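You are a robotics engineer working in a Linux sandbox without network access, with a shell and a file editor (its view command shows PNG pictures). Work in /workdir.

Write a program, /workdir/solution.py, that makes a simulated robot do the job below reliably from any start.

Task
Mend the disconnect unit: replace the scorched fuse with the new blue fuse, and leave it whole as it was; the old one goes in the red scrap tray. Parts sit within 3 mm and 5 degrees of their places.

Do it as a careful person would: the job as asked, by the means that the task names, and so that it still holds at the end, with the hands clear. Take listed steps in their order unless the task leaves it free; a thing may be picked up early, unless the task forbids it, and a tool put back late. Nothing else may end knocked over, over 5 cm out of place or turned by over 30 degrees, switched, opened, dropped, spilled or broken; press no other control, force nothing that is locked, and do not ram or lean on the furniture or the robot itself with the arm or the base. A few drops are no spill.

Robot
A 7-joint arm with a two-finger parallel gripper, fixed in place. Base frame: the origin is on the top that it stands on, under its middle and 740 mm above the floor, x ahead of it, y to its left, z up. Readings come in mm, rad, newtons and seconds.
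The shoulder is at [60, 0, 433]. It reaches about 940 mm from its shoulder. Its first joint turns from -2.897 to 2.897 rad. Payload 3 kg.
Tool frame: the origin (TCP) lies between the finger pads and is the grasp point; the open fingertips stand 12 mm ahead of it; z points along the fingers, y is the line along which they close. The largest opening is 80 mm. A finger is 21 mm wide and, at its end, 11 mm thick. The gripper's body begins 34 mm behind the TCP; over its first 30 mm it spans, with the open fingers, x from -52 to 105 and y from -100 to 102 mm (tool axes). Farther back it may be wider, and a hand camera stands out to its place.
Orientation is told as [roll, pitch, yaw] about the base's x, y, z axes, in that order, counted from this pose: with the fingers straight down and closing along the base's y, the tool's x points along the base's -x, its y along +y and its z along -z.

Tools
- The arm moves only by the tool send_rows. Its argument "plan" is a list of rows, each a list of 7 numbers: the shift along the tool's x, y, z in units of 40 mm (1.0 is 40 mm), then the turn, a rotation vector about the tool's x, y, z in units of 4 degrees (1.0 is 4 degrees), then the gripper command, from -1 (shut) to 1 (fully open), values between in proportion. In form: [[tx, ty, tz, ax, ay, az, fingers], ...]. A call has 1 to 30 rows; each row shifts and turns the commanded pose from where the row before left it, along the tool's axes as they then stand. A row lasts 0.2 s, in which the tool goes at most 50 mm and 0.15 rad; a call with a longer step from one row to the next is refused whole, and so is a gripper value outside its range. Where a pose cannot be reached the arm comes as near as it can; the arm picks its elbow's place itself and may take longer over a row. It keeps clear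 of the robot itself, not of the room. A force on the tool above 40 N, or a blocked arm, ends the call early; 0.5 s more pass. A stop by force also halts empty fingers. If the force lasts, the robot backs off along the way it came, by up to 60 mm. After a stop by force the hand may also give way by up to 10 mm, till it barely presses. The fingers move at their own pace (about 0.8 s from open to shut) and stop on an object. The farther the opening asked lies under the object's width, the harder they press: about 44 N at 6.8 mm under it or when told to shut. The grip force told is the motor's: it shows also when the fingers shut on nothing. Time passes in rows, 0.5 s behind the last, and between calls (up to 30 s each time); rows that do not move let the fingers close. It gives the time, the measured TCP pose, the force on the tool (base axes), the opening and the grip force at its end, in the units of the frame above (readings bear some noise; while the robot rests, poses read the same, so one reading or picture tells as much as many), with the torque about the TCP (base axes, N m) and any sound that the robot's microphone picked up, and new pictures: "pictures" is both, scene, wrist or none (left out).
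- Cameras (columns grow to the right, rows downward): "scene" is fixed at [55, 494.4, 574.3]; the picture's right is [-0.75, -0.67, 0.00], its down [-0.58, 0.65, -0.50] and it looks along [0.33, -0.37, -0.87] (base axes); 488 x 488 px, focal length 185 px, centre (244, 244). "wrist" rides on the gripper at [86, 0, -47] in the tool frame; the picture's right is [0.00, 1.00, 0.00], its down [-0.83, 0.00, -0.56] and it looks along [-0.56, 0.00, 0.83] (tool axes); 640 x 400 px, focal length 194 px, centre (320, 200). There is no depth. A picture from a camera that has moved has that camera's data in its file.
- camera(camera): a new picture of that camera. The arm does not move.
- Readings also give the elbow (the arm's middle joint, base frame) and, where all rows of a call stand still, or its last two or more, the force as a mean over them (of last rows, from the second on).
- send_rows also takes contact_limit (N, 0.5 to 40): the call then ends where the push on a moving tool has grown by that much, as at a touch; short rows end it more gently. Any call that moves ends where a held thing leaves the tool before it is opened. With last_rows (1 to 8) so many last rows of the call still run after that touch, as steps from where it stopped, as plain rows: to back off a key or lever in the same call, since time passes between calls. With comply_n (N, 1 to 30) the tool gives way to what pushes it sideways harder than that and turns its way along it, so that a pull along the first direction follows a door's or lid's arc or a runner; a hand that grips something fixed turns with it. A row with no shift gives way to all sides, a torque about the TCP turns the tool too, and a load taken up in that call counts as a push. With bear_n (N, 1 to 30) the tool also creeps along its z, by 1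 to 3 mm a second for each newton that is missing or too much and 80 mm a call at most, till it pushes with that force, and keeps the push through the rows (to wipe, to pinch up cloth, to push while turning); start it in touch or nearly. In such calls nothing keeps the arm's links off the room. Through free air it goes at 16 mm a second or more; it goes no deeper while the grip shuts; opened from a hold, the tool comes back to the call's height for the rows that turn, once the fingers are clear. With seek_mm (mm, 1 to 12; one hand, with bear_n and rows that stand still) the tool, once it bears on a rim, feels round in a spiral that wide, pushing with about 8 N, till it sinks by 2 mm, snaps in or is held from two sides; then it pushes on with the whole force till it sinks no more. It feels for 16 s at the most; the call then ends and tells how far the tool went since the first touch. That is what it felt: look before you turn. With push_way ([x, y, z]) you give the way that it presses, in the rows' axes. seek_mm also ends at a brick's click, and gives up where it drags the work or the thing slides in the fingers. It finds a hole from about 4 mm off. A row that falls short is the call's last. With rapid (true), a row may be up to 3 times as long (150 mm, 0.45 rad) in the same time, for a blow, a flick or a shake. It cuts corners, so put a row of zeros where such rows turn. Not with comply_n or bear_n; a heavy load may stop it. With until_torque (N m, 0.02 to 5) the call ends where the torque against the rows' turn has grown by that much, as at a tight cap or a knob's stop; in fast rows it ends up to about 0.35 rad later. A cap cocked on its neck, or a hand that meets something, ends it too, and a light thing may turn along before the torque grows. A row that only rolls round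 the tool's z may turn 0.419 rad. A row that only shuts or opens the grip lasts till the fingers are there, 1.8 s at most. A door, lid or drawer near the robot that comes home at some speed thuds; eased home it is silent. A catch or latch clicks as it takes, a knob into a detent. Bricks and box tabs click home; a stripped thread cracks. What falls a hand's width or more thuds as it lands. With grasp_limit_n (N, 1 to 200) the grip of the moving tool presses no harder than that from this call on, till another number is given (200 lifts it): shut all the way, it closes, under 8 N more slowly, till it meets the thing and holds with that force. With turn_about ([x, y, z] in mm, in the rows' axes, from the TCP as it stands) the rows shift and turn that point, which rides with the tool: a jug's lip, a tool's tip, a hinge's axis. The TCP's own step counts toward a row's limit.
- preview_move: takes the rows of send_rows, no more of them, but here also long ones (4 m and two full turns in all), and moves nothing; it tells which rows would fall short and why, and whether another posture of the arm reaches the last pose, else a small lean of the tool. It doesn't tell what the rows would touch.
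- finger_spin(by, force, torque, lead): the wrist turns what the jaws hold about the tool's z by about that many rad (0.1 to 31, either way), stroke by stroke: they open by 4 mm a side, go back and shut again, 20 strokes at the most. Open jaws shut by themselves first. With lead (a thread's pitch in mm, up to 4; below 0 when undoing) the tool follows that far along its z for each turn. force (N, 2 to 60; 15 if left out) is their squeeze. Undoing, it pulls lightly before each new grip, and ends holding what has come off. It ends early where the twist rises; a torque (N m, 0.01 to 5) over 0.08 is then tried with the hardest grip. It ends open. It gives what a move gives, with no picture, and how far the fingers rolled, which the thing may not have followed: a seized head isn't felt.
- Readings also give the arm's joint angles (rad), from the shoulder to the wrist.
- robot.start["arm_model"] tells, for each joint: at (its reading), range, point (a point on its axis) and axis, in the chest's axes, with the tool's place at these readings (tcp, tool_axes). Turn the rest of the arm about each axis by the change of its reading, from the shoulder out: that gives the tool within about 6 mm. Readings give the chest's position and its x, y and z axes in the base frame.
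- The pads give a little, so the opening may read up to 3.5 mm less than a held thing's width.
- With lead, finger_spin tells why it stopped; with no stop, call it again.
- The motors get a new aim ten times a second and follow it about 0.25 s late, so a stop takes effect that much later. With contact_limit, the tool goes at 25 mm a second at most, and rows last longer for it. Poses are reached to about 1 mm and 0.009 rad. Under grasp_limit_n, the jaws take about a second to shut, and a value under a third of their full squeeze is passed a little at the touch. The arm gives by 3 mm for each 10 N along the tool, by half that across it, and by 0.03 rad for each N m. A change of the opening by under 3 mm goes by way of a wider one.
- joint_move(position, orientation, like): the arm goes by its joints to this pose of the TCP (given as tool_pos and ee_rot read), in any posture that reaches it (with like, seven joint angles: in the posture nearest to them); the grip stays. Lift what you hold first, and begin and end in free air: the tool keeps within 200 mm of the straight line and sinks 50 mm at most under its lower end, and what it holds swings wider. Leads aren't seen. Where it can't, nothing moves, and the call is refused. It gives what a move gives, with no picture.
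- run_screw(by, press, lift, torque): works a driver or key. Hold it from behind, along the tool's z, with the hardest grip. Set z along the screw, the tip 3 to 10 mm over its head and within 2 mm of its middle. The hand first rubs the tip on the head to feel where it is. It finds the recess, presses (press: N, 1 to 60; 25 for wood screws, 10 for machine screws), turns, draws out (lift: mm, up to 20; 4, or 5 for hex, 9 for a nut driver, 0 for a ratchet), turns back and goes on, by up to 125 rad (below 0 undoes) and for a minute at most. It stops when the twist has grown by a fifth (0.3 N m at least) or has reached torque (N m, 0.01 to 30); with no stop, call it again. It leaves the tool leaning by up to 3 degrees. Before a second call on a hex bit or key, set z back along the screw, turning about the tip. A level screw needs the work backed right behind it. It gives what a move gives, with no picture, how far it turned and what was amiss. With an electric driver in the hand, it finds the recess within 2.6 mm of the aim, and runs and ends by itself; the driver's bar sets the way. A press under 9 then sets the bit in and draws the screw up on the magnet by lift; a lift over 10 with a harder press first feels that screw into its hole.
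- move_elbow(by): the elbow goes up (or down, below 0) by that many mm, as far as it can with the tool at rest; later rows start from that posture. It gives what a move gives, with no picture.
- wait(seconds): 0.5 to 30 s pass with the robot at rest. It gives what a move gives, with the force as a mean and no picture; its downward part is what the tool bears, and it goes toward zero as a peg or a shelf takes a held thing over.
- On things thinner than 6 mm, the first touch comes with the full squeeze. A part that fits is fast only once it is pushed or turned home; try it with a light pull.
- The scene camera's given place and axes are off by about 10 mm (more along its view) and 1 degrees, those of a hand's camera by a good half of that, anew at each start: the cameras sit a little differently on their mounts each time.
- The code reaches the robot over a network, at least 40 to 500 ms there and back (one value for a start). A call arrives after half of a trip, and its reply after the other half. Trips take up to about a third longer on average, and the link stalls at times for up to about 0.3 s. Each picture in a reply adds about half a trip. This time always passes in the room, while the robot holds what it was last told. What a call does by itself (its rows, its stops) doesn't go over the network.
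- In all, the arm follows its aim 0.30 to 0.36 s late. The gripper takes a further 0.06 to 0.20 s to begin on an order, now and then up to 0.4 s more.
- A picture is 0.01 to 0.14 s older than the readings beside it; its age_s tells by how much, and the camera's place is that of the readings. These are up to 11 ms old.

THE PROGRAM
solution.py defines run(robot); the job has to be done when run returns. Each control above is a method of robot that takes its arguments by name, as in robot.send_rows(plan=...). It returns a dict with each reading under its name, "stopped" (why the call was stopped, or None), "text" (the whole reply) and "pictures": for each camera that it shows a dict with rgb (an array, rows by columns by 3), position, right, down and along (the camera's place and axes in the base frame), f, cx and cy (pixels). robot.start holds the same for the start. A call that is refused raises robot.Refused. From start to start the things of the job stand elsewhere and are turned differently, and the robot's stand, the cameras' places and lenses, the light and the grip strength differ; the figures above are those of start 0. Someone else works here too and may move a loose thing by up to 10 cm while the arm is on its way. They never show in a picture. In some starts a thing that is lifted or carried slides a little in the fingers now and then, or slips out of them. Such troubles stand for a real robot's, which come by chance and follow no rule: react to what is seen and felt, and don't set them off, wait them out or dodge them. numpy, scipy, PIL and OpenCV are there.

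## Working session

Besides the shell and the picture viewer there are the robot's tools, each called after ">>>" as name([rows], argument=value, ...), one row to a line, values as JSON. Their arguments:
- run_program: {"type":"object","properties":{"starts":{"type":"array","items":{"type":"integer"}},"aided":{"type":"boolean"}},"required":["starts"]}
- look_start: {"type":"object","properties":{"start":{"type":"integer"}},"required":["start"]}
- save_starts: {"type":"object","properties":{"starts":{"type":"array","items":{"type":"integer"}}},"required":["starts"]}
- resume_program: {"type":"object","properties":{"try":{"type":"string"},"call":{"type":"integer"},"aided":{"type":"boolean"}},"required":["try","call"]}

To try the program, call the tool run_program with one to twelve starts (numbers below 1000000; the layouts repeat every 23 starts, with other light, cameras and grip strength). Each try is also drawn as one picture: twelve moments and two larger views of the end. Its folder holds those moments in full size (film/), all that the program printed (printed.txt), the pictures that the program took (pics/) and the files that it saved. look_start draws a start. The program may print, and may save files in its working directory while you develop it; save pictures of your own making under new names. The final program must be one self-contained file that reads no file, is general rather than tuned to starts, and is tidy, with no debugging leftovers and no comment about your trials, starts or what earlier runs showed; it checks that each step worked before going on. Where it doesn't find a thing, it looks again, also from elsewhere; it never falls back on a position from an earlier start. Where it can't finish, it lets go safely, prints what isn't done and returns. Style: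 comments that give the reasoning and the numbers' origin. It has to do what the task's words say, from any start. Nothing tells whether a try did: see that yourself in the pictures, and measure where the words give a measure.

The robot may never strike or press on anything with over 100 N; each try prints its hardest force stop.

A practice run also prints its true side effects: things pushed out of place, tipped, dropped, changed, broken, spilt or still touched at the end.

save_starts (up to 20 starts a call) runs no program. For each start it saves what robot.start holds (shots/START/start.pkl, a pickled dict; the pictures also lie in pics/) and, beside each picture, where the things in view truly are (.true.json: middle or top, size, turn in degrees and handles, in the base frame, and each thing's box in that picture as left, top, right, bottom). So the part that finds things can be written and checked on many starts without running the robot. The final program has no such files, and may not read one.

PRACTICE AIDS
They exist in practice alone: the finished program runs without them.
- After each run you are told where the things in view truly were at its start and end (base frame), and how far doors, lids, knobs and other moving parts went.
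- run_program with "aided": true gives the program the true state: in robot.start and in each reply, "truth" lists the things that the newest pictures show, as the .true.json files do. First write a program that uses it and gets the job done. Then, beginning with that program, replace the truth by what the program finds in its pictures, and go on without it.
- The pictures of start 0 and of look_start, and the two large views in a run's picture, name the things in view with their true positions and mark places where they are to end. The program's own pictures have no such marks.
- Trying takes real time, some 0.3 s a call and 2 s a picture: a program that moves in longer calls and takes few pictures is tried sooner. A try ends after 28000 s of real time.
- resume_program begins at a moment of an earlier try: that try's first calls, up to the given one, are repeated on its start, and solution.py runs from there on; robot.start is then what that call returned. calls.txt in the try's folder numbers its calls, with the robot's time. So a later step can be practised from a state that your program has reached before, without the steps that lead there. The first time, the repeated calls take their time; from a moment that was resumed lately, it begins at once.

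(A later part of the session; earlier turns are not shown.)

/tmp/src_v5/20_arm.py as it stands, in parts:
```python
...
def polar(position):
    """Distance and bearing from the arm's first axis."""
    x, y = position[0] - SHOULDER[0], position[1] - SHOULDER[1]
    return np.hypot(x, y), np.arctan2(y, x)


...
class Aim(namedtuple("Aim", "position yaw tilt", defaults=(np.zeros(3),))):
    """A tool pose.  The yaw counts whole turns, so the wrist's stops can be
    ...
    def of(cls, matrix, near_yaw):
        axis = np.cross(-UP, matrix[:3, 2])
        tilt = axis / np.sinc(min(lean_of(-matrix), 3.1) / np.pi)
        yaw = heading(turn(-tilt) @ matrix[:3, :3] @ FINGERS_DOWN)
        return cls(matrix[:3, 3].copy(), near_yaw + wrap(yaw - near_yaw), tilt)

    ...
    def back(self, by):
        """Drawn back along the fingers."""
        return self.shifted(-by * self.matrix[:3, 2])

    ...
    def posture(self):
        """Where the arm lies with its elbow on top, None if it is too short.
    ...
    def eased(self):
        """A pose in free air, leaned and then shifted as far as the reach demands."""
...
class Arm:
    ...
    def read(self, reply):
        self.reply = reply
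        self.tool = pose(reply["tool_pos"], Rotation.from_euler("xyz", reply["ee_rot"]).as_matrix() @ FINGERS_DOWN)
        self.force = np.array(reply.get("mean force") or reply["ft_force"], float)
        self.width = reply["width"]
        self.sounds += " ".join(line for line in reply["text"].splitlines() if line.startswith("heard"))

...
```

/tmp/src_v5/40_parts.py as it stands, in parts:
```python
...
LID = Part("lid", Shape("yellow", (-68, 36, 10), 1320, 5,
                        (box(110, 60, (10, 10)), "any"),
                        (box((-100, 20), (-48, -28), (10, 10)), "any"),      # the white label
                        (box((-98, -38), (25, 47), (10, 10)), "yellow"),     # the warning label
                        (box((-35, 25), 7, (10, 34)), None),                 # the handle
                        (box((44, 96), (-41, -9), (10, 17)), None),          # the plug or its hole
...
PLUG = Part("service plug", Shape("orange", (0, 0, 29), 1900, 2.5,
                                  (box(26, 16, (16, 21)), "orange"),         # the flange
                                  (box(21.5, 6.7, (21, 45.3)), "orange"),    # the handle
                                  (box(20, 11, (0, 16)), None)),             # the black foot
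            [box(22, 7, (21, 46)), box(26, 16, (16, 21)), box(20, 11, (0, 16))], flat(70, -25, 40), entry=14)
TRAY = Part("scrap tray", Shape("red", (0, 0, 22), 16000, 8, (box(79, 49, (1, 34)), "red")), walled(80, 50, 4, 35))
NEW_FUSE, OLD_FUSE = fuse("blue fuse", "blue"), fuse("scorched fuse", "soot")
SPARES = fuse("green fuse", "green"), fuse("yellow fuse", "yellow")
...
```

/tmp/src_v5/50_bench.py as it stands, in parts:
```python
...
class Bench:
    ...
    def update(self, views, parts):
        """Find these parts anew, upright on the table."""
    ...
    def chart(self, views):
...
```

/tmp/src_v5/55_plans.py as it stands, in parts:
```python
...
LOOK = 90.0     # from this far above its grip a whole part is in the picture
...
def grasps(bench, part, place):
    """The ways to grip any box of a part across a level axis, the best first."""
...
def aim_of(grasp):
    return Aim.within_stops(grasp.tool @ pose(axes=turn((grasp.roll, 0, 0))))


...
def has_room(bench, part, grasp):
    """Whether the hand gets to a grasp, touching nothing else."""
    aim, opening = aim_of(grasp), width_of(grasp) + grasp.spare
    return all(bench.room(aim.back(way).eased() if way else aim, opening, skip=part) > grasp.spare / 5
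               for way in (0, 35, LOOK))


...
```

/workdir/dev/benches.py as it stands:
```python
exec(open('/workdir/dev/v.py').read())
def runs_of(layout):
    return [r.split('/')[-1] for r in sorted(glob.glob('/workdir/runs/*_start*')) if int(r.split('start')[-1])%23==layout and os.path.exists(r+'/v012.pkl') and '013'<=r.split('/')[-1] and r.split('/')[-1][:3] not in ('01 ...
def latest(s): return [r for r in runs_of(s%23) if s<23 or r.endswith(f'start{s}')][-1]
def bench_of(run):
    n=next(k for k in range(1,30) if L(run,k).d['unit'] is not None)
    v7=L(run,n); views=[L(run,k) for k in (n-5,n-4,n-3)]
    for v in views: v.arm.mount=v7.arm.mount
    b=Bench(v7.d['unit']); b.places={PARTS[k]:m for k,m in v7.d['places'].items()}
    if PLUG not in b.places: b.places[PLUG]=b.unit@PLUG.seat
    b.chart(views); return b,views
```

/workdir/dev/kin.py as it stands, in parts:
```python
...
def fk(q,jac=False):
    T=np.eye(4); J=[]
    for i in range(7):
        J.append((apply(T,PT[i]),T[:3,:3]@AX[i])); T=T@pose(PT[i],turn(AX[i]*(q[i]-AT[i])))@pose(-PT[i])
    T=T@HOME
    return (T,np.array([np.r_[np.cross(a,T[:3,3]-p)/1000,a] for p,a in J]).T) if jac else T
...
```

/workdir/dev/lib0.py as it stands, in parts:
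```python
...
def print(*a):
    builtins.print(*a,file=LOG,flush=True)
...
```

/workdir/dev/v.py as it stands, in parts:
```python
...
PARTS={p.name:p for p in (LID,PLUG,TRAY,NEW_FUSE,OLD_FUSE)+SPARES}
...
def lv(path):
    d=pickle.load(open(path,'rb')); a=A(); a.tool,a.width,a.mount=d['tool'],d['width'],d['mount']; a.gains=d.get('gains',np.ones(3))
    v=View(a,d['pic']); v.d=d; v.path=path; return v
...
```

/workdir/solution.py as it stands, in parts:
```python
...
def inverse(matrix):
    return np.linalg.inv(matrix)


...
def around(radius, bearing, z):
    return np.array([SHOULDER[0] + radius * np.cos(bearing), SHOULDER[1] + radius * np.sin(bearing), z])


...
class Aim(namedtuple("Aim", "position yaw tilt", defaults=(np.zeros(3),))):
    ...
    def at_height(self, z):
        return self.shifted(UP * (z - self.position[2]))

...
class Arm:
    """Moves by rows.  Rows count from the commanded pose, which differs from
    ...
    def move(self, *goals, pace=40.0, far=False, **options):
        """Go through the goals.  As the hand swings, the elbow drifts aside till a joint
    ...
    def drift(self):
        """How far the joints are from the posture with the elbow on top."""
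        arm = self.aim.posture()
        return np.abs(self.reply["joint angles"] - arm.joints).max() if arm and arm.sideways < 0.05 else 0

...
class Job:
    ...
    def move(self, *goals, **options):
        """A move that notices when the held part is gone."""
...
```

```bash
cd /workdir; python dev/stat.py 034; grep -n "" runs/034_start28/log.txt | sed -n '1,400p' | cut -c1-230 | grep -v "view \|there " | tail -120
```

```text
034_start28 606.1 c168  end; real 943 cpu 200
     DROP service plug at  102.4 c24  w 0.0 z 120.8
      105.0 c25  Mishap('the service plug slipped out of the fingers')
      154.4 c34  find_fallen support 0.99
      154.4 c34  -> at [ 71. -25. 60.] [ 69.7 -25.2 39.4 0.5 0.4 0.1] truth-est [0.2 0.2 1.6] yaw -0.2
      352.7 c92  find_fallen support 0.73
      352.7 c92  -> at [140. 189. 13.] [ 138.2 182.3 0. -0. -0. -111.5] truth-est [-0.4 0.2 0. ] yaw 0.4
      456.7 c131 lid False False
     STOP  520.3 c144 lid
      524.5 c145 Mishap('the arm was stopped on its way')
     STOP  527.8 c146 lid
      532.1 c147 Mishap('the arm was stopped on its way')
     STOP  535.7 c148 lid
      539.8 c149 Mishap('the arm was stopped on its way')
     STOP  543.6 c150 lid
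      547.7 c151 Mishap('the arm was stopped on its way')
     STOP  551.2 c152 lid
      555.4 c153 Mishap('the arm was stopped on its way')
     STOP  558.9 c154 lid
      563.0 c155 Mishap('the arm was stopped on its way')
     STOP  565.9 c156 lid
      570.0 c157 Mishap('the arm was stopped on its way')
     STOP  572.8 c158 lid
      576.9 c159 Mishap('the arm was stopped on its way')
     STOP  579.9 c160 lid
      584.0 c161 Mishap('the arm was stopped on its way')
     STOP  586.9 c162 lid
      590.9 c163 Mishap('the arm was stopped on its way')
     STOP  593.8 c164 lid
      597.9 c165 Mishap('the arm was stopped on its way')
     STOP  600.8 c166 lid
      604.8 c167 Mishap('the arm was stopped on its way')
034_start35 332.2 c110  end; real 611 cpu 58
034_start47 358.9 c129  end; real 692 cpu 62
034_start48 333.2 c118  end; real 644 cpu 65
034_start52 364.8 c133  end; real 650 cpu 59
034_start53 373.9 c139  end; real 605 cpu 57
034_start54 361.9 c139  end; real 656 cpu 64
034_start55 340.2 c122  end; real 638 cpu 63
      197.2 c61  -> True [-51.2 167.7 31.8 6.2 -5.9 -3.1] lean 9 left at 8
      206.8 c63  -> cost 6 w 26.0 spare 18 roll 0 tool in part [11. -0. 22. 0. 0. -0.]
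034_start56 345.5 c114  end; real 641 cpu 65
034_start57 540.1 c170  end; real 896 cpu 135
      247.6 c77  lid False False
      305.6 c86  -> cost 12 w 14.0 spare 18 roll -0.2 tool in part [-5. 0. 26. 0. 0. 0.]
      318.1 c91  Mishap('the fingers missed the lid')
      381.3 c106 find_fallen support 0.97
      381.3 c106 -> at [123. 295. 8.] [188.9 252.9 0. 0. -0. -3.1] truth-est [-0. -0.2 0. ] yaw 0.2
      394.9 c108 -> cost 12 w 14.0 spare 10 roll 0 tool in part [ -6.9 -0. 31.5 0. -11.5 -0. ]
      405.0 c112 lid False hold [ 1.3 -0.  -6.8 -0.  11.8 -0. ] truth-est [0.3 0.4 0.4] ya
      430.3 c122 -> True [-228. -23.9 31.8 9.3 -9.3 89.7] lean 12 left at 0
034_start58 368.0 c115  end; real 644 cpu 57
034_start59 345.8 c138  end; real 687 cpu 62
86: 278.7 c76       release
87: 286.7 c80       -> True [ -5.2 164.3  28.5   0.    0.   -6.3] lean 0 left at 0
88: 286.7 c80     sight scorched fuse
90: 286.7 c80       -> True [ -5.6 164.2   4.    0.    0.   -6.6] truth-est [-0.2  0.4  0. ] yaw 0.4
91: 286.7 c80   survey
95: 302.0 c84     -> 
96:            scorched fuse [ -5.6 164.2   4.   -6.6] truth-est [-0.2  0.4  0. ] yaw 0.4 
97:            service plug [202.6  30.2   0.    1. ] truth-est [1.3 0.2 0. ] yaw -1.1 
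98:            scrap tray [ -6.2 163.9   0.   -6. ] truth-est [1.6 2.3 0.5] yaw -0.1 
99:            yellow fuse [239.9 -50.2   0.   -0.3] truth-est [ 0.6 -0.1  0. ] yaw 0.2 
100:            lid [-215.2  222.4    0.   -45. ] truth-est [-1.3  1.7  0. ] yaw -0.1
101: 302.0 c84   locate blue fuse
105: 352.7 c92     find_fallen support 0.73
106: 352.7 c92     -> at [140. 189.  13.] [ 138.2  182.3    0.    -0.    -0.  -111.5] truth-est [-0.4  0.2  0. ] yaw 0.4
107: 352.7 c92   take blue fuse
108: 352.7 c92     approach blue fuse
109: 379.0 c96       straighten 0.41 -> 0.05 True 3.3s [ 0.8   0.74  0.3   1.94 -0.41  0.52 -0.6 ] [ 0.5  0.4 -0.2  0.2  0.1 -0. ]
110: 379.0 c96       sight blue fuse
112: 380.3 c97         -> True [ 138.3  182.2    0.    -0.    -0.  -111.5] truth-est [-0.5  0.   0. ] yaw 0.4
115: 384.7 c98       -> cost 1 w 26.0 spare 18 roll 0 tool in part [  -0.    0.   22.   -0.   -0. -180.]
116: 396.0 c102    check_hold
118: 396.0 c102      -> True hold [-1.2  0.   0.1  0.   0.2 -0. ] truth-est [ 0.2  0.  -0.3] yaw 0.4 w 25.5 T (array([1. , 0. , 7.2]), 0)
119: 396.0 c102  seat
120: 404.6 c106    straighten 0.40 -> 0.01 True 3.2s [ 0.95  0.47 -0.04  2.63  0.4   0.04 -0.27] [-0.2 -0.5 -0.8 -0.   0.1 -0.1]
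121: 407.2 c107    check_hold
123: 407.2 c107      -> True hold [-1.2  0.  -0.1  0.   0.2 -0. ] truth-est [ 0.4 -0.7  0.4] yaw -0.2 w 25.5 T (array([ 0.7, -0.7,  6.7]), 0)
124: 409.9 c108    press
125: 412.1 c109      ! stopped in row 7: the force on the tool changed by as much as was asked; the commanded pose now lies on the ro [] F [-1.3  2.5 -2.2] w 25.5 z 46.9
126: 430.9 c120      ! None ['heard: snap'] F [-0.97 -0.87  6.08] w 25.5 z 37.7
127: 430.9 c120      -> True short [-0.4 -0.1 -0.4] F [-0.97 -0.87  6.08]
128: 430.9 c120    release
131: 439.2 c124  take lid
132: 439.2 c124    approach lid
133: 448.1 c128      straighten 0.47 -> 0.04 True 4.1s [ 1.7   0.31  0.04  2.88  0.47 -0.04  1.27] [-0.4 -1.   0.1  0.1  0.1  0. ]
134: 448.1 c128      sight lid
136: 449.4 c129        -> True [-215.8  224.2    0.     0.     0.   -45. ] truth-est [0.4 0.8 0. ] yaw -0.1
138: 454.3 c130      gone 36 of 159
139: 456.7 c131      sight lid
141: 456.7 c131        gone 34 of 220
142: 456.7 c131        -> False False 
143: 456.7 c131      survey
144: 467.6 c135        straighten 0.46 -> 0.02 True 4.4s [ 1.4  -0.04 -0.46  2.42 -0.03  0.75  0.17] [-0.2 -0.2  0.6  0.1  0.1 -0.2]
148: 478.3 c139        -> 
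149:            scorched fuse [ -5.6 164.2   4.   -6.6] truth-est [-0.2  0.4  0. ] yaw 0.4 
150:            green fuse [239.2 109.7   0.    1.4] truth-est [ 1.6 -0.2  0. ] yaw -1.6 
151:            service plug [202.9  30.1   0.    0.7] truth-est [1.  0.3 0. ] yaw -0.8 
152:            scrap tray [ -6.3 163.6   0.   -6.1] truth-est [1.6 2.6 0.5] yaw -0.0 
153:            yellow fuse [240.1 -50.5   0.   -0.3] truth-est [0.3 0.1 0. ] yaw 0.1 
154:            lid [-282.6  260.1    0.   -44.1] truth-est [-2.   0.9  0. ] yaw -0.0
155: 520.3 c144      ! None ["out of reach, approached as far as the arm can: row 7 (row 7: the arm would meet the robot's body; short by 33.0 mm and 0.0 rad)"] F [0.5 0.1 0.4] w 78.0 z 183.0
156: 524.5 c145      EXC Mishap('the arm was stopped on its way')
157: 524.5 c145    EXC Mishap('the arm was stopped on its way')
158: 524.5 c145  take lid
159: 524.5 c145    approach lid
160: 524.5 c145      straighten 0.70 -> 0.70 True 0.0s [ 2.44 -0.66 -0.7   2.93 -0.56  0.83 -2.47] [-0.5 -0.  -0.4 -0.1 -0.   0.1]
161: 527.8 c146      ! None ["out of reach, approached as far as the arm can: row 5 (row 5: the arm would meet the robot's body; short by 34.0 mm and 0.0 rad)"] F [-0.3 -0.8  0.2] w 78.0 z 185.8
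162: 532.1 c147      EXC Mishap('the arm was stopped on its way')
163: 532.1 c147    EXC Mishap('the arm was stopped on its way')
164: 532.1 c147  take lid
165: 532.1 c147    approach lid
166: 532.1 c147      straighten 0.64 -> 0.64 True 0.0s [ 2.4  -0.65 -0.64  2.92 -0.51  0.83 -2.5 ] [ 0.2 -1.4 -3.9 -0.1 -0.   0.1]
167: 535.7 c148      ! None ["out of reach, approached as far as the arm can: row 5 (row 5: the arm would meet the robot's body; short by 35.0 mm and 0.0 rad)"] F [-0.1 -1.   0. ] w 78.0 z 190.8
168: 539.8 c149      EXC Mishap('the arm was stopped on its way')
169: 539.8 c149    EXC Mishap('the arm was stopped on its way')
170: 539.8 c149  take lid
171: 539.8 c149    approach lid
172: 539.8 c149      straighten 0.63 -> 0.63 True 0.0s [ 2.38 -0.64 -0.63  2.93 -0.51  0.82 -2.52] [-0.4  3.  -0.9 -0.1 -0.   0. ]
173: 543.6 c150      ! None ["out of reach, approached as far as the arm can: row 5 (row 5: the arm would meet the robot's body; short by 30.0 mm and 0.0 rad)"] F [-0.7 -0.5  0.6] w 78.0 z 187.3
174: 547.7 c151      EXC Mishap('the arm was stopped on its way')
175: 547.7 c151    EXC Mishap('the arm was stopped on its way')
176: 547.7 c151  take lid
177: 547.7 c151    approach lid
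178: 547.7 c151      straighten 0.60 -> 0.60 True 0.0s [ 2.36 -0.62 -0.6   2.94 -0.48  0.8  -2.52] [-2.  -1.1  1.5 -0.1 -0.   0. ]
179: 551.2 c152      ! None ["out of reach, approached as far as the arm can: row 5 (row 5: the arm would meet the robot's body; short by 38.0 mm and 0.0 rad)"] F [-0.8 -0.3  1. ] w 78.0 z 191.4
180: 555.4 c153      EXC Mishap('the arm was stopped on its way')
181: 555.4 c153    EXC Mishap('the arm was stopped on its way')
182: 555.4 c153  take lid
183: 555.4 c153    approach lid
184: 555.4 c153      straighten 0.58 -> 0.58 True 0.0s [ 2.34 -0.61 -0.58  2.93 -0.46  0.79 -2.55] [1.9 1.1 0.7 0.  0.  0.1]
185: 558.9 c154      ! None ["out of reach, approached as far as the arm can: row 5 (row 5: the arm would meet the robot's body; short by 38.0 mm and 0.0 rad)"] F [ 0.2 -0.1  0.3] w 78.0 z 191.3
186: 563.0 c155      EXC Mishap('the arm was stopped on its way')
187: 563.0 c155    EXC Mishap('the arm was stopped on its way')
188: 563.0 c155  take lid
189: 563.0 c155    approach lid
190: 563.0 c155      straighten 0.57 -> 0.57 True 0.0s [ 2.34 -0.61 -0.57  2.94 -0.45  0.79 -2.55] [-0.3 -1.5  0.1 -0.1  0.1 -0.3]
191: 565.9 c156      ! None ["out of reach, approached as far as the arm can: row 5 (row 5: the arm would meet the robot's body; short by 34.0 mm and 0.0 rad)"] F [0.7 0.4 0.6] w 78.0 z 191.8
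192: 570.0 c157      EXC Mishap('the arm was stopped on its way')
193: 570.0 c157    EXC Mishap('the arm was stopped on its way')
194: 570.0 c157  take lid
195: 570.0 c157    approach lid
196: 570.0 c157      straighten 0.57 -> 0.57 True 0.0s [ 2.33 -0.61 -0.57  2.94 -0.46  0.78 -2.55] [-0.2  0.5  2.5 -0.1  0.2  0.1]
197: 572.8 c158      ! None ["out of reach, approached as far as the arm can: row 5 (row 5: the arm would meet the robot's body; short by 39.0 mm and 0.0 rad)"] F [-1.4  0.4  0.6] w 78.0 z 192.3
198: 576.9 c159      EXC Mishap('the arm was stopped on its way')
199: 576.9 c159    EXC Mishap('the arm was stopped on its way')
200: 576.9 c159  take lid
201: 576.9 c159    approach lid
202: 576.9 c159      straighten 0.58 -> 0.58 True 0.0s [ 2.33 -0.61 -0.58  2.93 -0.46  0.8  -2.55] [ 0.9  2.6  0.3 -0.1 -0.   0.1]
203: 579.9 c160      ! None ["out of reach, approached as far as the arm can: row 5 (row 5: the arm would meet the robot's body; short by 34.0 mm and 0.0 rad)"] F [-0.3  0.4 -0.1] w 78.0 z 188.0
204: 584.0 c161      EXC Mishap('the arm was stopped on its way')
205: 584.0 c161    EXC Mishap('the arm was stopped on its way')
206: 584.0 c161  take lid
207: 584.0 c161    approach lid
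208: 584.0 c161      straighten 0.60 -> 0.60 True 0.0s [ 2.37 -0.62 -0.6   2.93 -0.48  0.81 -2.53] [-0.1 -0.2 -0.9 -0.1 -0.   0.1]
209: 586.9 c162      ! None ["out of reach, approached as far as the arm can: row 5 (row 5: the arm would meet the robot's body; short by 35.0 mm and 0.0 rad)"] F [ 0.6 -0.4 -0.9] w 78.0 z 190.8
210: 590.9 c163      EXC Mishap('the arm was stopped on its way')
211: 590.9 c163    EXC Mishap('the arm was stopped on its way')
212: 590.9 c163  take lid
213: 590.9 c163    approach lid
214: 590.9 c163      straighten 0.59 -> 0.59 True 0.0s [ 2.35 -0.62 -0.59  2.93 -0.47  0.8  -2.54] [ 0.   0.8 -0.2 -0.2  0.1 -0.4]
215: 593.8 c164      ! None ["out of reach, approached as far as the arm can: row 5 (row 5: the arm would meet the robot's body; short by 33.0 mm and 0.0 rad)"] F [ 0.7 -0.8 -0.7] w 78.0 z 188.3
216: 597.9 c165      EXC Mishap('the arm was stopped on its way')
217: 597.9 c165    EXC Mishap('the arm was stopped on its way')
218: 597.9 c165  take lid
219: 597.9 c165    approach lid
220: 597.9 c165      straighten 0.60 -> 0.60 True 0.0s [ 2.36 -0.61 -0.6   2.93 -0.48  0.8  -2.53] [ 2.3  0.8 -0.2 -0.2  0.2  0.1]
221: 600.8 c166      ! None ["out of reach, approached as far as the arm can: row 5 (row 5: the arm would meet the robot's body; short by 34.0 mm and 0.0 rad)"] F [0.9 0.9 0.9] w 78.0 z 191.1
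222: 604.8 c167      EXC Mishap('the arm was stopped on its way')
223: 604.8 c167    EXC Mishap('the arm was stopped on its way')
224: 604.8 c167  withdraw
225: 606.1 c168  end; real 943 cpu 200
```

View /workdir/runs/034_start28/film.png

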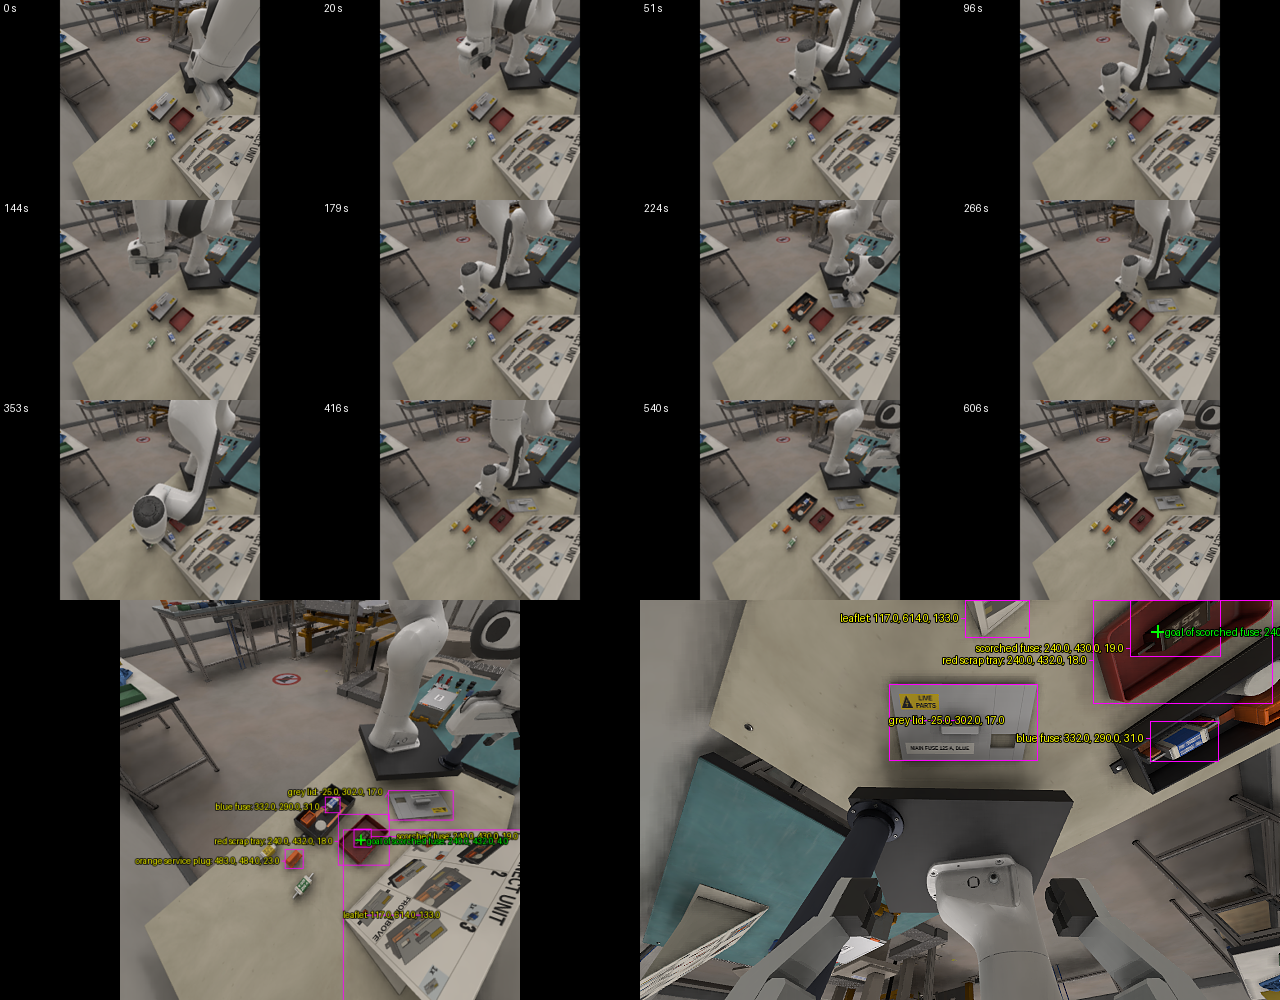

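```bash
cd /workdir; cut -c1-200 runs/034_start57/log.txt | sed -n '1,400p' | awk '$1>225 || $1+0==0' | tail -85; cat dev/kin.py dev/maps.py
```

```text
 305.6 c86       -> cost 12 w 14.0 spare 18 roll -0.2 tool in part [-5.  0. 26.  0.  0.  0.]
 318.1 c91     EXC Mishap('the fingers missed the lid')
 318.1 c91   survey
 322.8 c92     view 27 drift 0.08 miss [-1.4  0.  -0.6 -0.2  0.1 -0. ]
 329.4 c95     view 28 drift 0.01 miss [-0.6 -1.4  0.1 -0.4 -0.2  0.1]
 332.5 c96     view 29 drift 0.26 miss [ 0.2 -1.6  0.2 -0.3 -0.1 -0.1]
 332.5 c96     -> 
            scorched fuse [-96.5 169.    4.  -15.9] truth-est [-0.2 -0.2  0. ] yaw 0.0 
            service plug [202.5  32.4   0.    0.4] truth-est [ 0.8 -0.2  0. ] yaw -0.3 
            yellow fuse [239.8 -49.7   0.   -0. ] truth-est [ 0.5 -0.1  0. ] yaw 0.1 
            scrap tray [-107.8  172.8    0.   -15.7] truth-est [ 0.6 -0.3  0.5] yaw -0.2 
            green fuse [239.2 110.1   0.    1. ] truth-est [ 0.8 -0.   0. ] yaw -0.9
 332.5 c96   locate lid
 362.2 c98     view 30 drift 0.18 miss [ 0.1  0.   0.1 -0.3 -0.1 -0. ]
 372.9 c103    straighten 0.41 -> 0.00 True 3.1s [ 1.16  0.48 -0.34  2.31  0.41  0.4   0.57] [-0.6 -0.7  0.5  0.   0.   0.1]
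 375.6 c104    view 31 drift 0.16 miss [-0.1 -0.  -0.1 -0.   0.1  0.1]
 381.3 c106    view 32 drift 0.21 miss [ 0.4 -0.   0.2  0.2  0.1 -0. ]
 381.3 c106    find_fallen support 0.97
 381.3 c106    -> at [123. 295.   8.] [188.9 252.9   0.    0.   -0.   -3.1] truth-est [-0.  -0.2  0. ] yaw 0.2
 381.3 c106  take lid
 381.3 c106    approach lid
 390.9 c107      sight lid
 390.9 c107        view 33 drift 0.31 miss [-0.3 -1.1 -0.1 -0.   0.2 -0.2]
 390.9 c107        -> True [189.  252.9   0.    0.    0.   -3.1] truth-est [-0.1 -0.1  0. ] yaw 0.2
 394.9 c108      view 34 drift 0.30 miss [-0.1 -0.   0.5 -0.   0.3 -0.1]
 394.9 c108      there 181 of 197
 394.9 c108      -> cost 12 w 14.0 spare 10 roll 0 tool in part [ -6.9  -0.   31.5   0.  -11.5  -0. ]
 405.0 c112    check_hold
 405.0 c112      -> False hold [ 1.3 -0.  -6.8 -0.  11.8 -0. ] truth-est [0.3 0.4 0.4] yaw 0.0 w 13.7 T (array([-5.1,  0.4, 15.8]), 0)
 405.0 c112  seat
 405.0 c112    park
 416.4 c116      set_down
 422.3 c118        ! stopped in row 11: the force on the tool changed by as much as was asked; the commanded pose now lies on the r [] F [-0.8  0.3  0.4] w 13.7 z 35.6
 422.3 c118        release
 430.3 c122        -> True [-228.   -23.9   31.8    9.3   -9.3   89.7] lean 12 left at 0
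 430.3 c122      sight lid
 430.3 c122        view 35 drift 0.00 miss [-0.1  0.2  0.1  0.  -0.   0.1]
 430.3 c122        -> True [-228.3  -15.6    0.     0.     0.    89.9] truth-est [-0.3  0.3 -0. ] yaw 0.2
 430.3 c122  take lid
 430.3 c122    approach lid
 440.5 c125      straighten 1.35 -> 0.01 True 5.8s [-1.16  0.34  0.43  2.84 -1.35  0.16 -1.74] [ 0.4 -0.2  0.8  0.  -0.  -0. ]
 440.5 c125      sight lid
 441.8 c126        view 36 drift 0.01 miss [ 0.4 -0.2  0.7  0.  -0.  -0. ]
 441.8 c126        -> True [-228.2  -15.4    0.     0.     0.    89.9] truth-est [-0.5  0.5 -0. ] yaw 0.2
 446.6 c127      view 37 drift 0.03 miss [ 0.3  0.2  0.2  0.1 -0.2 -0.1]
 446.6 c127      there 176 of 188
 446.6 c127      -> cost 2 w 14.0 spare 18 roll 0 tool in part [-5.  0. 26.  0.  0. -0.]
 456.9 c131    check_hold
 456.9 c131      view 38 drift 0.05 miss [ 0.7  0.1  0.4 -0.1  0.2 -0.1]
 456.9 c131      -> True hold [ 4.9 -0.  -0.1 -0.  -0.5 -0. ] truth-est [ 0.2  0.5 -0.1] yaw 0.1 w 13.7 T (array([-4.9,  0.5,  9.2]), 0)
 456.9 c131  seat
 466.2 c135    straighten 0.71 -> 0.02 True 4.2s [ 0.42  0.45 -0.18  2.63  0.71  0.11 -1.46] [-0.1 -0.   0.2  0.1  0.1 -0.1]
 469.8 c137    check_hold
 469.8 c137      view 39 drift 0.12 miss [-0.4  0.3  0.3 -0.1  0.1 -0.2]
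 469.8 c137      -> True hold [ 4.9 -0.  -0.2 -0.  -0.5 -0. ] truth-est [ 0.  -0.3  0.5] yaw -0.1 w 13.7 T (array([-4.8, -0.3,  8.7]), 0)
 472.3 c138    press
 474.8 c139      ! stopped in row 9: the force on the tool changed by as much as was asked; the commanded pose now lies on the ro [] F [ 0.   0.2 -3. ] w 13.7 z 74.0
 491.1 c149      ! None ['heard: snap'] F [-5.36 -1.48 19.67] w 13.7 z 70.3
 491.1 c149      -> True short [-0.  -0.4  0.1] F [-5.36 -1.48 19.67]
 491.1 c149    release
 498.7 c153    view 40 drift 0.10 miss [-0.1 -0.8 -0.2 -0.2  0.1 -0. ]
 498.7 c153    there 212 of 220
 498.7 c153  take service plug
 498.7 c153    approach service plug
 502.1 c154      sight service plug
 502.1 c154        view 41 drift 0.06 miss [ 0.2  0.2  0.8  0.   0.6 -0. ]
 502.1 c154        -> True [202.9  32.6   0.    0.    0.   -0. ] truth-est [ 0.4 -0.4  0. ] yaw 0.1
 505.5 c155      view 42 drift 0.06 miss [ 0.1 -0.4  1.5 -0.1  0.4 -0.1]
 505.5 c155      there 86 of 86
 505.5 c155      -> cost 0 w 14.0 spare 18 roll 0 tool in part [ 0.  0. 38.  0.  0. -0.]
 516.5 c159    check_hold
 516.5 c159      view 43 drift 0.05 miss [ 0.1 -0.5  0.7 -0.1  0.3 -0.1]
 516.5 c159      -> True hold [ 0.1  0.  -1.7  0.   0.1  0. ] truth-est [ 0.3 -0.4  0.8] yaw 0.1 w 13.4 T (array([-0.5, -0.4, 15.9]), 0)
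 516.5 c159  seat
 521.5 c161    check_hold
 521.5 c161      view 44 drift 0.09 miss [-0.8 -0.5  0.3 -0.2  0.5 -0.1]
 521.5 c161      -> True hold [ 0.1  0.  -1.5  0.   0.1  0. ] truth-est [0.6 0.2 1.1] yaw 0.0 tilt 1 vs 1 w 13.4 T (array([-0.7,  0.2, 15.4]), 1)
 524.0 c162    press
 530.5 c165      ! None ['heard: snap'] F [-0.76  0.49  3.38] w 13.4 z 79.0
 530.5 c165      -> True short [-0.1 -0.1 -0.5] F [-0.76  0.49  3.38]
 530.5 c165    release
 538.1 c169    view 45 drift 0.09 miss [-0.   0.3  0.3  0.1  0.6  0.1]
 538.1 c169    there 77 of 77
 538.1 c169  withdraw
 540.1 c170  end; real 896 cpu 135
exec(open('/workdir/dev/v.py').read())
_m=pickle.load(open('/workdir/shots/24/start.pkl','rb'))['arm_model']
AT,PT,AX=np.array(_m['at']),np.array(_m['point'])+(0,0,433),np.array(_m['axis']); RG=np.array(_m['range'])
HOME=pose(np.array(_m['tcp'])+(0,0,433),np.array(_m['tool_axes']).T)
def fk(q,jac=False):
    T=np.eye(4); J=[]
    for i in range(7):
        J.append((apply(T,PT[i]),T[:3,:3]@AX[i])); T=T@pose(PT[i],turn(AX[i]*(q[i]-AT[i])))@pose(-PT[i])
    T=T@HOME
    return (T,np.array([np.r_[np.cross(a,T[:3,3]-p)/1000,a] for p,a in J]).T) if jac else T
def ik(q,M):
    q=q.copy()
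    for _ in range(8):
        T,J=fk(q,True); e=np.r_[(M[:3,3]-T[:3,3])/1000,Rotation.from_matrix(M[:3,:3]@T[:3,:3].T).as_rotvec()]
        q+=J.T@np.linalg.solve(J@J.T+1e-5*np.eye(6),e)
    return q
def ideal(aim): return aim.posture().joints
def deviation(q,q2):
    P=[fk(q+s*(q2-q)) for s in np.linspace(0,1,11)]
    d=np.array([p[:3,3]-P[0][:3,3] for p in P]); return d[np.linalg.norm(d,axis=1).argmax()].round(0), round(max(angle_between(P[0],p) for p in P),2)
exec(open('/workdir/dev/benches.py').read())
import time
ims=[];S=list(map(int,sys.argv[1:])) or range(23)
for s in S:
    b,views=bench_of(latest(s)); cells=apply(b.unit,b.GRID); t=time.time()
    im=np.zeros(cells.shape[:2]+(3,),np.uint8); im[b.bare_within>0]=(190,180,150)
    r=polar(np.moveaxis(cells,-1,0))[0]
    im[b.leaflet_within==0]=(120,120,255); im[b.known_gap(cells+UP*3)<0]=(60,60,60); im[b.strange_within==0]=(255,0,255)
    for R in (270,420,770): im[np.abs(r-R)<2.5]=(0,160,0)
    keep=[(b.places[NEW_FUSE],box(45,45,50))] if NEW_FUSE in b.places else []
    try:
        aim,ly=plan_parking(b,LID,LID.usual_hold,32,keep); im[distance_to(LID.body[1],apply(inverse(ly),cells+UP*3))<0]=(255,255,0)
        a2,l2=plan_parking(b,PLUG,PLUG.usual_hold,32,keep+[(ly,box(120,70,50))]); im[distance_to(PLUG.body[1],apply(inverse(l2),cells+UP*18))<0]=(255,120,0)
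        print(s,'lid',dd(b.unit,ly)[[0,1,5]].round(),'r,b',np.round(polar(aim.position),2),'q6 %.2f'%aim.posture().joints[5],'plug',dd(b.unit,l2)[[0,1,5]].round(),'q6 %.2f'%a2.posture().joints[5],'%.1fs'%(time.time()-t))
    except Trouble as e: print(s,e)
    ims.append(np.ascontiguousarray(im.transpose(1,0,2)[::-1]))
mont(ims,5,labels=S)
```

```bash
cd /workdir; cat > /tmp/a.py <<'E'
exec(open('/workdir/dev/kin.py').read())
exec(open('/workdir/dev/benches.py').read())
for q in ([2.44,-0.66,-0.7,2.93,-0.56,0.83,-2.47],[1.7,0.31,0.04,2.88,0.47,-0.04,1.27]):
    T=fk(np.array(q)); a=Aim.of(T,4); print(a, polar(a.position), a.posture())
run='034_start28'
vs=sorted(glob.glob(f'runs/{run}/v*.pkl')); print(len(vs))
b,_=bench_of(run)
views=[lv(p) for p in vs[-3:]]
b.places={PARTS[k]:m for k,m in views[-1].d['places'].items()}; b.seated={NEW_FUSE}
b.update(views,{LID,TRAY,PLUG,*SPARES}); b.chart(views)
print(b.places[LID])
n=0
for g in grasps(b,LID,b.places[LID]):
    if has_room(b,LID,g):
        a=aim_of(g); print('%.0f'%g.cost,g.axis,g.bite,g.spare,g.roll,a, a.back(LOOK).eased().posture().joints, polar(a.back(LOOK).eased().posture().wrist)); n+=1
        if n>25: break
E
OMP_NUM_THREADS=1 python /tmp/a.py; grep -n "" runs/034_start28/calls.txt | sed -n '145,158p' | cut -c1-200
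```

```text
Aim(position=array([-27.03, 299.82, 307.21]), yaw=np.float64(4.722994052852723), tilt=array([-0.,  0.,  0.])) (np.float64(312.19228027409196), np.float64(1.8533028042400126)) Posture(joints=array([ 1.85, -0.54,  0.  ,  2.96,  0.  ,  0.73, -2.87]), elbow=array([ 85.66, -89.15, 746.14]), wrist=array([ -2.02, 215.45, 514.21]), sideways=np.float64(0.003338498149924609))
Aim(position=array([ 46.7 , 317.  , 113.56]), yaw=np.float64(6.281631791294349), tilt=array([-0.01, -0.01,  0.  ])) (np.float64(317.27879445559716), np.float64(1.6127364861266982)) Posture(joints=array([ 1.62,  0.3 ,  0.  ,  2.9 ,  0.  , -0.05, -4.66]), elbow=array([ 51.91, 172.92, 709.94]), wrist=array([ 49.17, 231.45, 321.57]), sideways=np.float64(0.007385456401570588))
39
[[  1.    -0.02   0.   -22.96]
 [  0.02   1.     0.   301.15]
 [  0.     0.     1.     0.  ]
 [  0.     0.     0.     1.  ]]
24 0 20 18 0 Aim(position=array([-27.96, 301.06,  26.  ]), yaw=np.float64(4.730431021595865), tilt=array([ 0., -0.,  0.])) [ 1.86  0.29  0.    2.92  0.   -0.07 -2.88] (np.float64(225.6513482677277), np.float64(1.8550608028378621))
26 0 20 18 0 Aim(position=array([-27.87, 296.06,  26.  ]), yaw=np.float64(4.730431021595866), tilt=array([ 0., -0.,  0.])) [ 1.86  0.29  0.    2.93  0.   -0.08 -2.87] (np.float64(220.83029174407673), np.float64(1.8593202559650661))
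26 0 20 18 0 Aim(position=array([-28.05, 306.06,  26.  ]), yaw=np.float64(4.730431021595864), tilt=array([ 0., -0.,  0.])) [ 1.85  0.3   0.    2.91  0.   -0.06 -2.88] (np.float64(230.47792300502599), np.float64(1.8509303817958327))
28 0 20 10 0 Aim(position=array([-27.96, 301.06,  26.  ]), yaw=np.float64(4.730431021595865), tilt=array([ 0., -0.,  0.])) [ 1.86  0.29  0.    2.92  0.   -0.07 -2.88] (np.float64(225.6513482677277), np.float64(1.8550608028378621))
29 0 20 18 0 Aim(position=array([-27.98, 302.09,  27.05]), yaw=np.float64(1.5888383680060723), tilt=array([-0.2, -0. ,  0. ])) [1.81 0.3  0.   2.76 0.   0.28 0.22] (np.float64(285.5705791028031), np.float64(1.812583004603021))
30 0 14 18 0 Aim(position=array([-27.96, 301.06,  32.  ]), yaw=np.float64(4.730431021595865), tilt=array([ 0., -0.,  0.])) [ 1.86  0.26  0.    2.93  0.   -0.05 -2.88] (np.float64(225.6513482677277), np.float64(1.8550608028378621))
30 0 20 10 0 Aim(position=array([-27.87, 296.06,  26.  ]), yaw=np.float64(4.730431021595866), tilt=array([ 0., -0.,  0.])) [ 1.86  0.29  0.    2.93  0.   -0.08 -2.87] (np.float64(220.83029174407673), np.float64(1.8593202559650661))
30 0 20 5 0 Aim(position=array([-27.96, 301.06,  26.  ]), yaw=np.float64(4.730431021595865), tilt=array([ 0., -0.,  0.])) [ 1.86  0.29  0.    2.92  0.   -0.07 -2.88] (np.float64(225.6513482677277), np.float64(1.8550608028378621))
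30 0 20 10 0 Aim(position=array([-28.05, 306.06,  26.  ]), yaw=np.float64(4.730431021595864), tilt=array([ 0., -0.,  0.])) [ 1.85  0.3   0.    2.91  0.   -0.06 -2.88] (np.float64(230.47792300502599), np.float64(1.8509303817958327))
31 0 20 18 0 Aim(position=array([-28.07, 306.99,  26.06]), yaw=np.float64(1.5888383680060718), tilt=array([-0.2, -0. ,  0. ])) [1.81 0.31 0.   2.75 0.   0.28 0.22] (np.float64(290.352451875284), np.float64(1.8096964718919621))
31 0 20 18 0 Aim(position=array([-27.89, 297.19,  28.04]), yaw=np.float64(1.5888383680060723), tilt=array([-0.2, -0. ,  0. ])) [1.82 0.29 0.   2.78 0.   0.27 0.22] (np.float64(280.7918037208014), np.float64(1.815544674730888))
32 0 20 18 0 Aim(position=array([-27.98, 302.09,  27.05]), yaw=np.float64(4.730431021595864), tilt=array([-0.2, -0. ,  0. ])) [ 1.81  0.3   0.    2.76  0.    0.28 -2.92] (np.float64(285.5705791028031), np.float64(1.812583004603021))
32 0 14 18 0 Aim(position=array([-27.87, 296.06,  32.  ]), yaw=np.float64(4.730431021595866), tilt=array([ 0., -0.,  0.])) [ 1.86  0.26  0.    2.94  0.   -0.06 -2.87] (np.float64(220.83029174407673), np.float64(1.8593202559650661))
32 0 14 18 0 Aim(position=array([-28.05, 306.06,  32.  ]), yaw=np.float64(4.730431021595864), tilt=array([ 0., -0.,  0.])) [ 1.85  0.27  0.    2.91  0.   -0.04 -2.88] (np.float64(230.47792300502599), np.float64(1.8509303817958327))
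33 0 20 10 0 Aim(position=array([-27.98, 302.09,  27.05]), yaw=np.float64(1.5888383680060723), tilt=array([-0.2, -0. ,  0. ])) [1.81 0.3  0.   2.76 0.   0.28 0.22] (np.float64(285.5705791028031), np.float64(1.812583004603021))
33 0 20 5 0 Aim(position=array([-27.87, 296.06,  26.  ]), yaw=np.float64(4.730431021595866), tilt=array([ 0., -0.,  0.])) [ 1.86  0.29  0.    2.93  0.   -0.08 -2.87] (np.float64(220.83029174407673), np.float64(1.8593202559650661))
33 0 20 5 0 Aim(position=array([-28.05, 306.06,  26.  ]), yaw=np.float64(4.730431021595864), tilt=array([ 0., -0.,  0.])) [ 1.85  0.3   0.    2.91  0.   -0.06 -2.88] (np.float64(230.47792300502599), np.float64(1.8509303817958327))
34 0 14 10 0 Aim(position=array([-27.96, 301.06,  32.  ]), yaw=np.float64(4.730431021595865), tilt=array([ 0., -0.,  0.])) [ 1.86  0.26  0.    2.93  0.   -0.05 -2.88] (np.float64(225.6513482677277), np.float64(1.8550608028378621))
34 0 20 18 0 Aim(position=array([-27.89, 297.19,  28.04]), yaw=np.float64(4.730431021595866), tilt=array([-0.2, -0. ,  0. ])) [ 1.82  0.29  0.    2.78  0.    0.27 -2.92] (np.float64(280.7918037208014), np.float64(1.815544674730888))
34 0 20 18 0 Aim(position=array([-28.07, 306.99,  26.06]), yaw=np.float64(4.730431021595865), tilt=array([-0.2, -0. ,  0. ])) [ 1.81  0.31  0.    2.75  0.    0.28 -2.92] (np.float64(290.352451875284), np.float64(1.8096964718919621))
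35 0 14 18 0 Aim(position=array([-28.  , 303.28,  32.93]), yaw=np.float64(1.5888383680060723), tilt=array([-0.2, -0. ,  0. ])) [1.81 0.28 0.   2.76 0.   0.3  0.22] (np.float64(286.7334988426458), np.float64(1.811874042191383))
35 0 9 18 0 Aim(position=array([-27.96, 301.06,  37.  ]), yaw=np.float64(4.730431021595865), tilt=array([ 0., -0.,  0.])) [ 1.86  0.24  0.    2.93  0.   -0.03 -2.88] (np.float64(225.6513482677277), np.float64(1.8550608028378621))
35 0 20 10 0 Aim(position=array([-28.07, 306.99,  26.06]), yaw=np.float64(1.5888383680060718), tilt=array([-0.2, -0. ,  0. ])) [1.81 0.31 0.   2.75 0.   0.28 0.22] (np.float64(290.352451875284), np.float64(1.8096964718919621))
35 0 20 5 0 Aim(position=array([-27.98, 302.09,  27.05]), yaw=np.float64(1.5888383680060723), tilt=array([-0.2, -0. ,  0. ])) [1.81 0.3  0.   2.76 0.   0.28 0.22] (np.float64(285.5705791028031), np.float64(1.812583004603021))
35 0 20 10 0 Aim(position=array([-27.89, 297.19,  28.04]), yaw=np.float64(1.5888383680060723), tilt=array([-0.2, -0. ,  0. ])) [1.82 0.29 0.   2.78 0.   0.27 0.22] (np.float64(280.7918037208014), np.float64(1.815544674730888))
36 0 20 18 -0.2 Aim(position=array([-27.96, 301.06,  26.  ]), yaw=np.float64(4.730431021595865), tilt=array([ 0. , -0.2,  0. ])) [ 2.03  0.3   0.    2.86  0.    0.06 -2.7 ] (np.float64(246.38358442433014), np.float64(2.0263030005420153))
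145:145 524.5 s send_rows
146:146 527.8 s send_rows
147:147 532.1 s send_rows
148:148 535.7 s send_rows
149:149 539.8 s send_rows
150:150 543.6 s send_rows
151:151 547.7 s send_rows
152:152 551.2 s send_rows
153:153 555.4 s send_rows
154:154 558.9 s send_rows
155:155 563.0 s send_rows
156:156 565.9 s send_rows
157:157 570.0 s send_rows
158:158 572.8 s send_rows
```

```bash
cd /workdir; cat src/[1-8]*.py > solution.py; cat >> solution.py <<'E'

import re
def rows_of(arm,aims):
    rows, before = [], arm.aim.matrix
    for aim in aims:
        step, before = inverse(before) @ aim.matrix, aim.matrix
        spin = Rotation.from_matrix(step[:3, :3]).as_rotvec(degrees=True)
        rows.append([float(x) for x in (*step[:3, 3] / 40, *spin / 4, arm.opening / 40 - 1)])
    return rows
def run(robot):
    arm=Arm(robot); f=open('map.txt','w'); first=True
    arm.move(arm.aim.at_height(420))
    for b in (0.8,1.5,1.7,1.85,2.0,2.2):
        for dy in (-1.57,0,1.57,2.9):
            arm.move(Aim(around(400,b,420),b+dy),far=True,settle=2)
            line=[]
            for r in (290,305,320,340,360,400):
                aims=[Aim(around(r,b,z),b+dy) for z in np.arange(420,20,-30)]
                t=robot.preview_move(plan=rows_of(arm,aims))['text']
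                print(b,dy,r,t,file=f)
                bad=re.findall(r'row (\d+): the arm would meet',t)
                line.append(f'{r}:'+(f'{450-30*int(bad[0])}' if bad else 'ok' if 'short by' not in t else '?'))
            print(b,dy,'drift %.2f'%arm.drift(),*line)
E
```

```text
(no output)
```

>>> run_program(starts=[28], aided=true)

```text
start 28: the program ran to its end; ended at 217 s after 230 calls; force stops 0; side effects: none; picture: runs/035_start28/film.png
truly, at the start (base frame, mm): blue fuse middle [329.0, 545.0, 15.0], turned -66.0 degrees; grey lid middle [361.0, 318.0, 61.0], turned 45.0 degrees; orange service plug middle [428.0, 350.0, 63.0], turned 45.0 degrees; red scrap tray top [240.0, 432.0, 4.0], turned 39.0 degrees; leaflet middle [117.0, 614.0, 133.0], turned 34.0 degrees; red scrap tray middle [240.0, 432.0, 18.0], turned 39.0 degrees; green fuse middle [453.0, 566.0, 15.0], turned 45.0 degrees; yellow fuse middle [566.0, 453.0, 15.0], turned 45.0 degrees
truly, at the end (base frame, mm): blue fuse middle [329.0, 545.0, 15.0], turned -66.0 degrees; grey lid middle [361.0, 318.0, 61.0], turned 45.0 degrees; orange service plug middle [428.0, 350.0, 63.0], turned 45.0 degrees; red scrap tray top [240.0, 432.0, 4.0], turned 39.0 degrees
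0.8 -1.57 drift 0.11 290:150 305:ok 320:ok 340:ok 360:ok 400:ok
0.8 0 drift 0.02 290:? 305:ok 320:ok 340:ok 360:ok 400:ok
0.8 1.57 drift 0.22 290:150 305:ok 320:ok 340:ok 360:ok 400:ok
0.8 2.9 drift 0.08 290:150 305:ok 320:ok 340:ok 360:ok 400:ok
1.5 -1.57 drift 0.12 290:? 305:60 320:30 340:ok 360:ok 400:ok
1.5 0 drift 0.15 290:150 305:30 320:30 340:ok 360:ok 400:ok
1.5 1.57 drift 0.01 290:? 305:60 320:60 340:ok 360:ok 400:ok
1.5 2.9 drift 0.19 290:150 305:ok 320:ok 340:ok 360:ok 400:ok
1.7 -1.57 drift 0.25 290:? 305:60 320:60 340:ok 360:ok 400:ok
1.7 0 drift 0.03 290:? 305:30 320:30 340:ok 360:ok 400:ok
1.7 1.57 drift 0.30 290:? 305:60 320:60 340:ok 360:ok 400:ok
1.7 2.9 drift 0.05 290:? 305:ok 320:ok 340:ok 360:ok 400:ok
1.85 -1.57 drift 0.01 290:? 305:150 320:180 340:180 360:180 400:ok
1.85 0 drift 0.27 290:? 305:150 320:180 340:180 360:180 400:ok
1.85 1.57 drift 0.06 290:? 305:150 320:180 340:180 360:180 400:ok
1.85 2.9 drift 0.28 290:? 305:150 320:180 340:180 360:180 400:ok
2.0 -1.57 drift 0.86 290:420 305:420 320:420 340:420 360:420 400:420
2.0 0 drift 0.88 290:420 305:420 320:420 340:420 360:420 400:420
2.0 1.57 drift 0.88 290:420 305:420 320:420 340:420 360:420 400:420
2.0 2.9 drift 0.88 290:420 305:420 320:420 340:420 360:420 400:420
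2.2 -1.57 drift 0.88 290:420 305:420 320:420 340:420 360:420 400:420
2.2 0 drift 0.88 290:420 305:420 320:420 340:420 360:420 400:420
2.2 1.57 drift 0.88 290:420 305:420 320:420 340:420 360:420 400:420
2.2 2.9 drift 0.88 290:420 305:420 320:420 340:420 360:420 400:420
```

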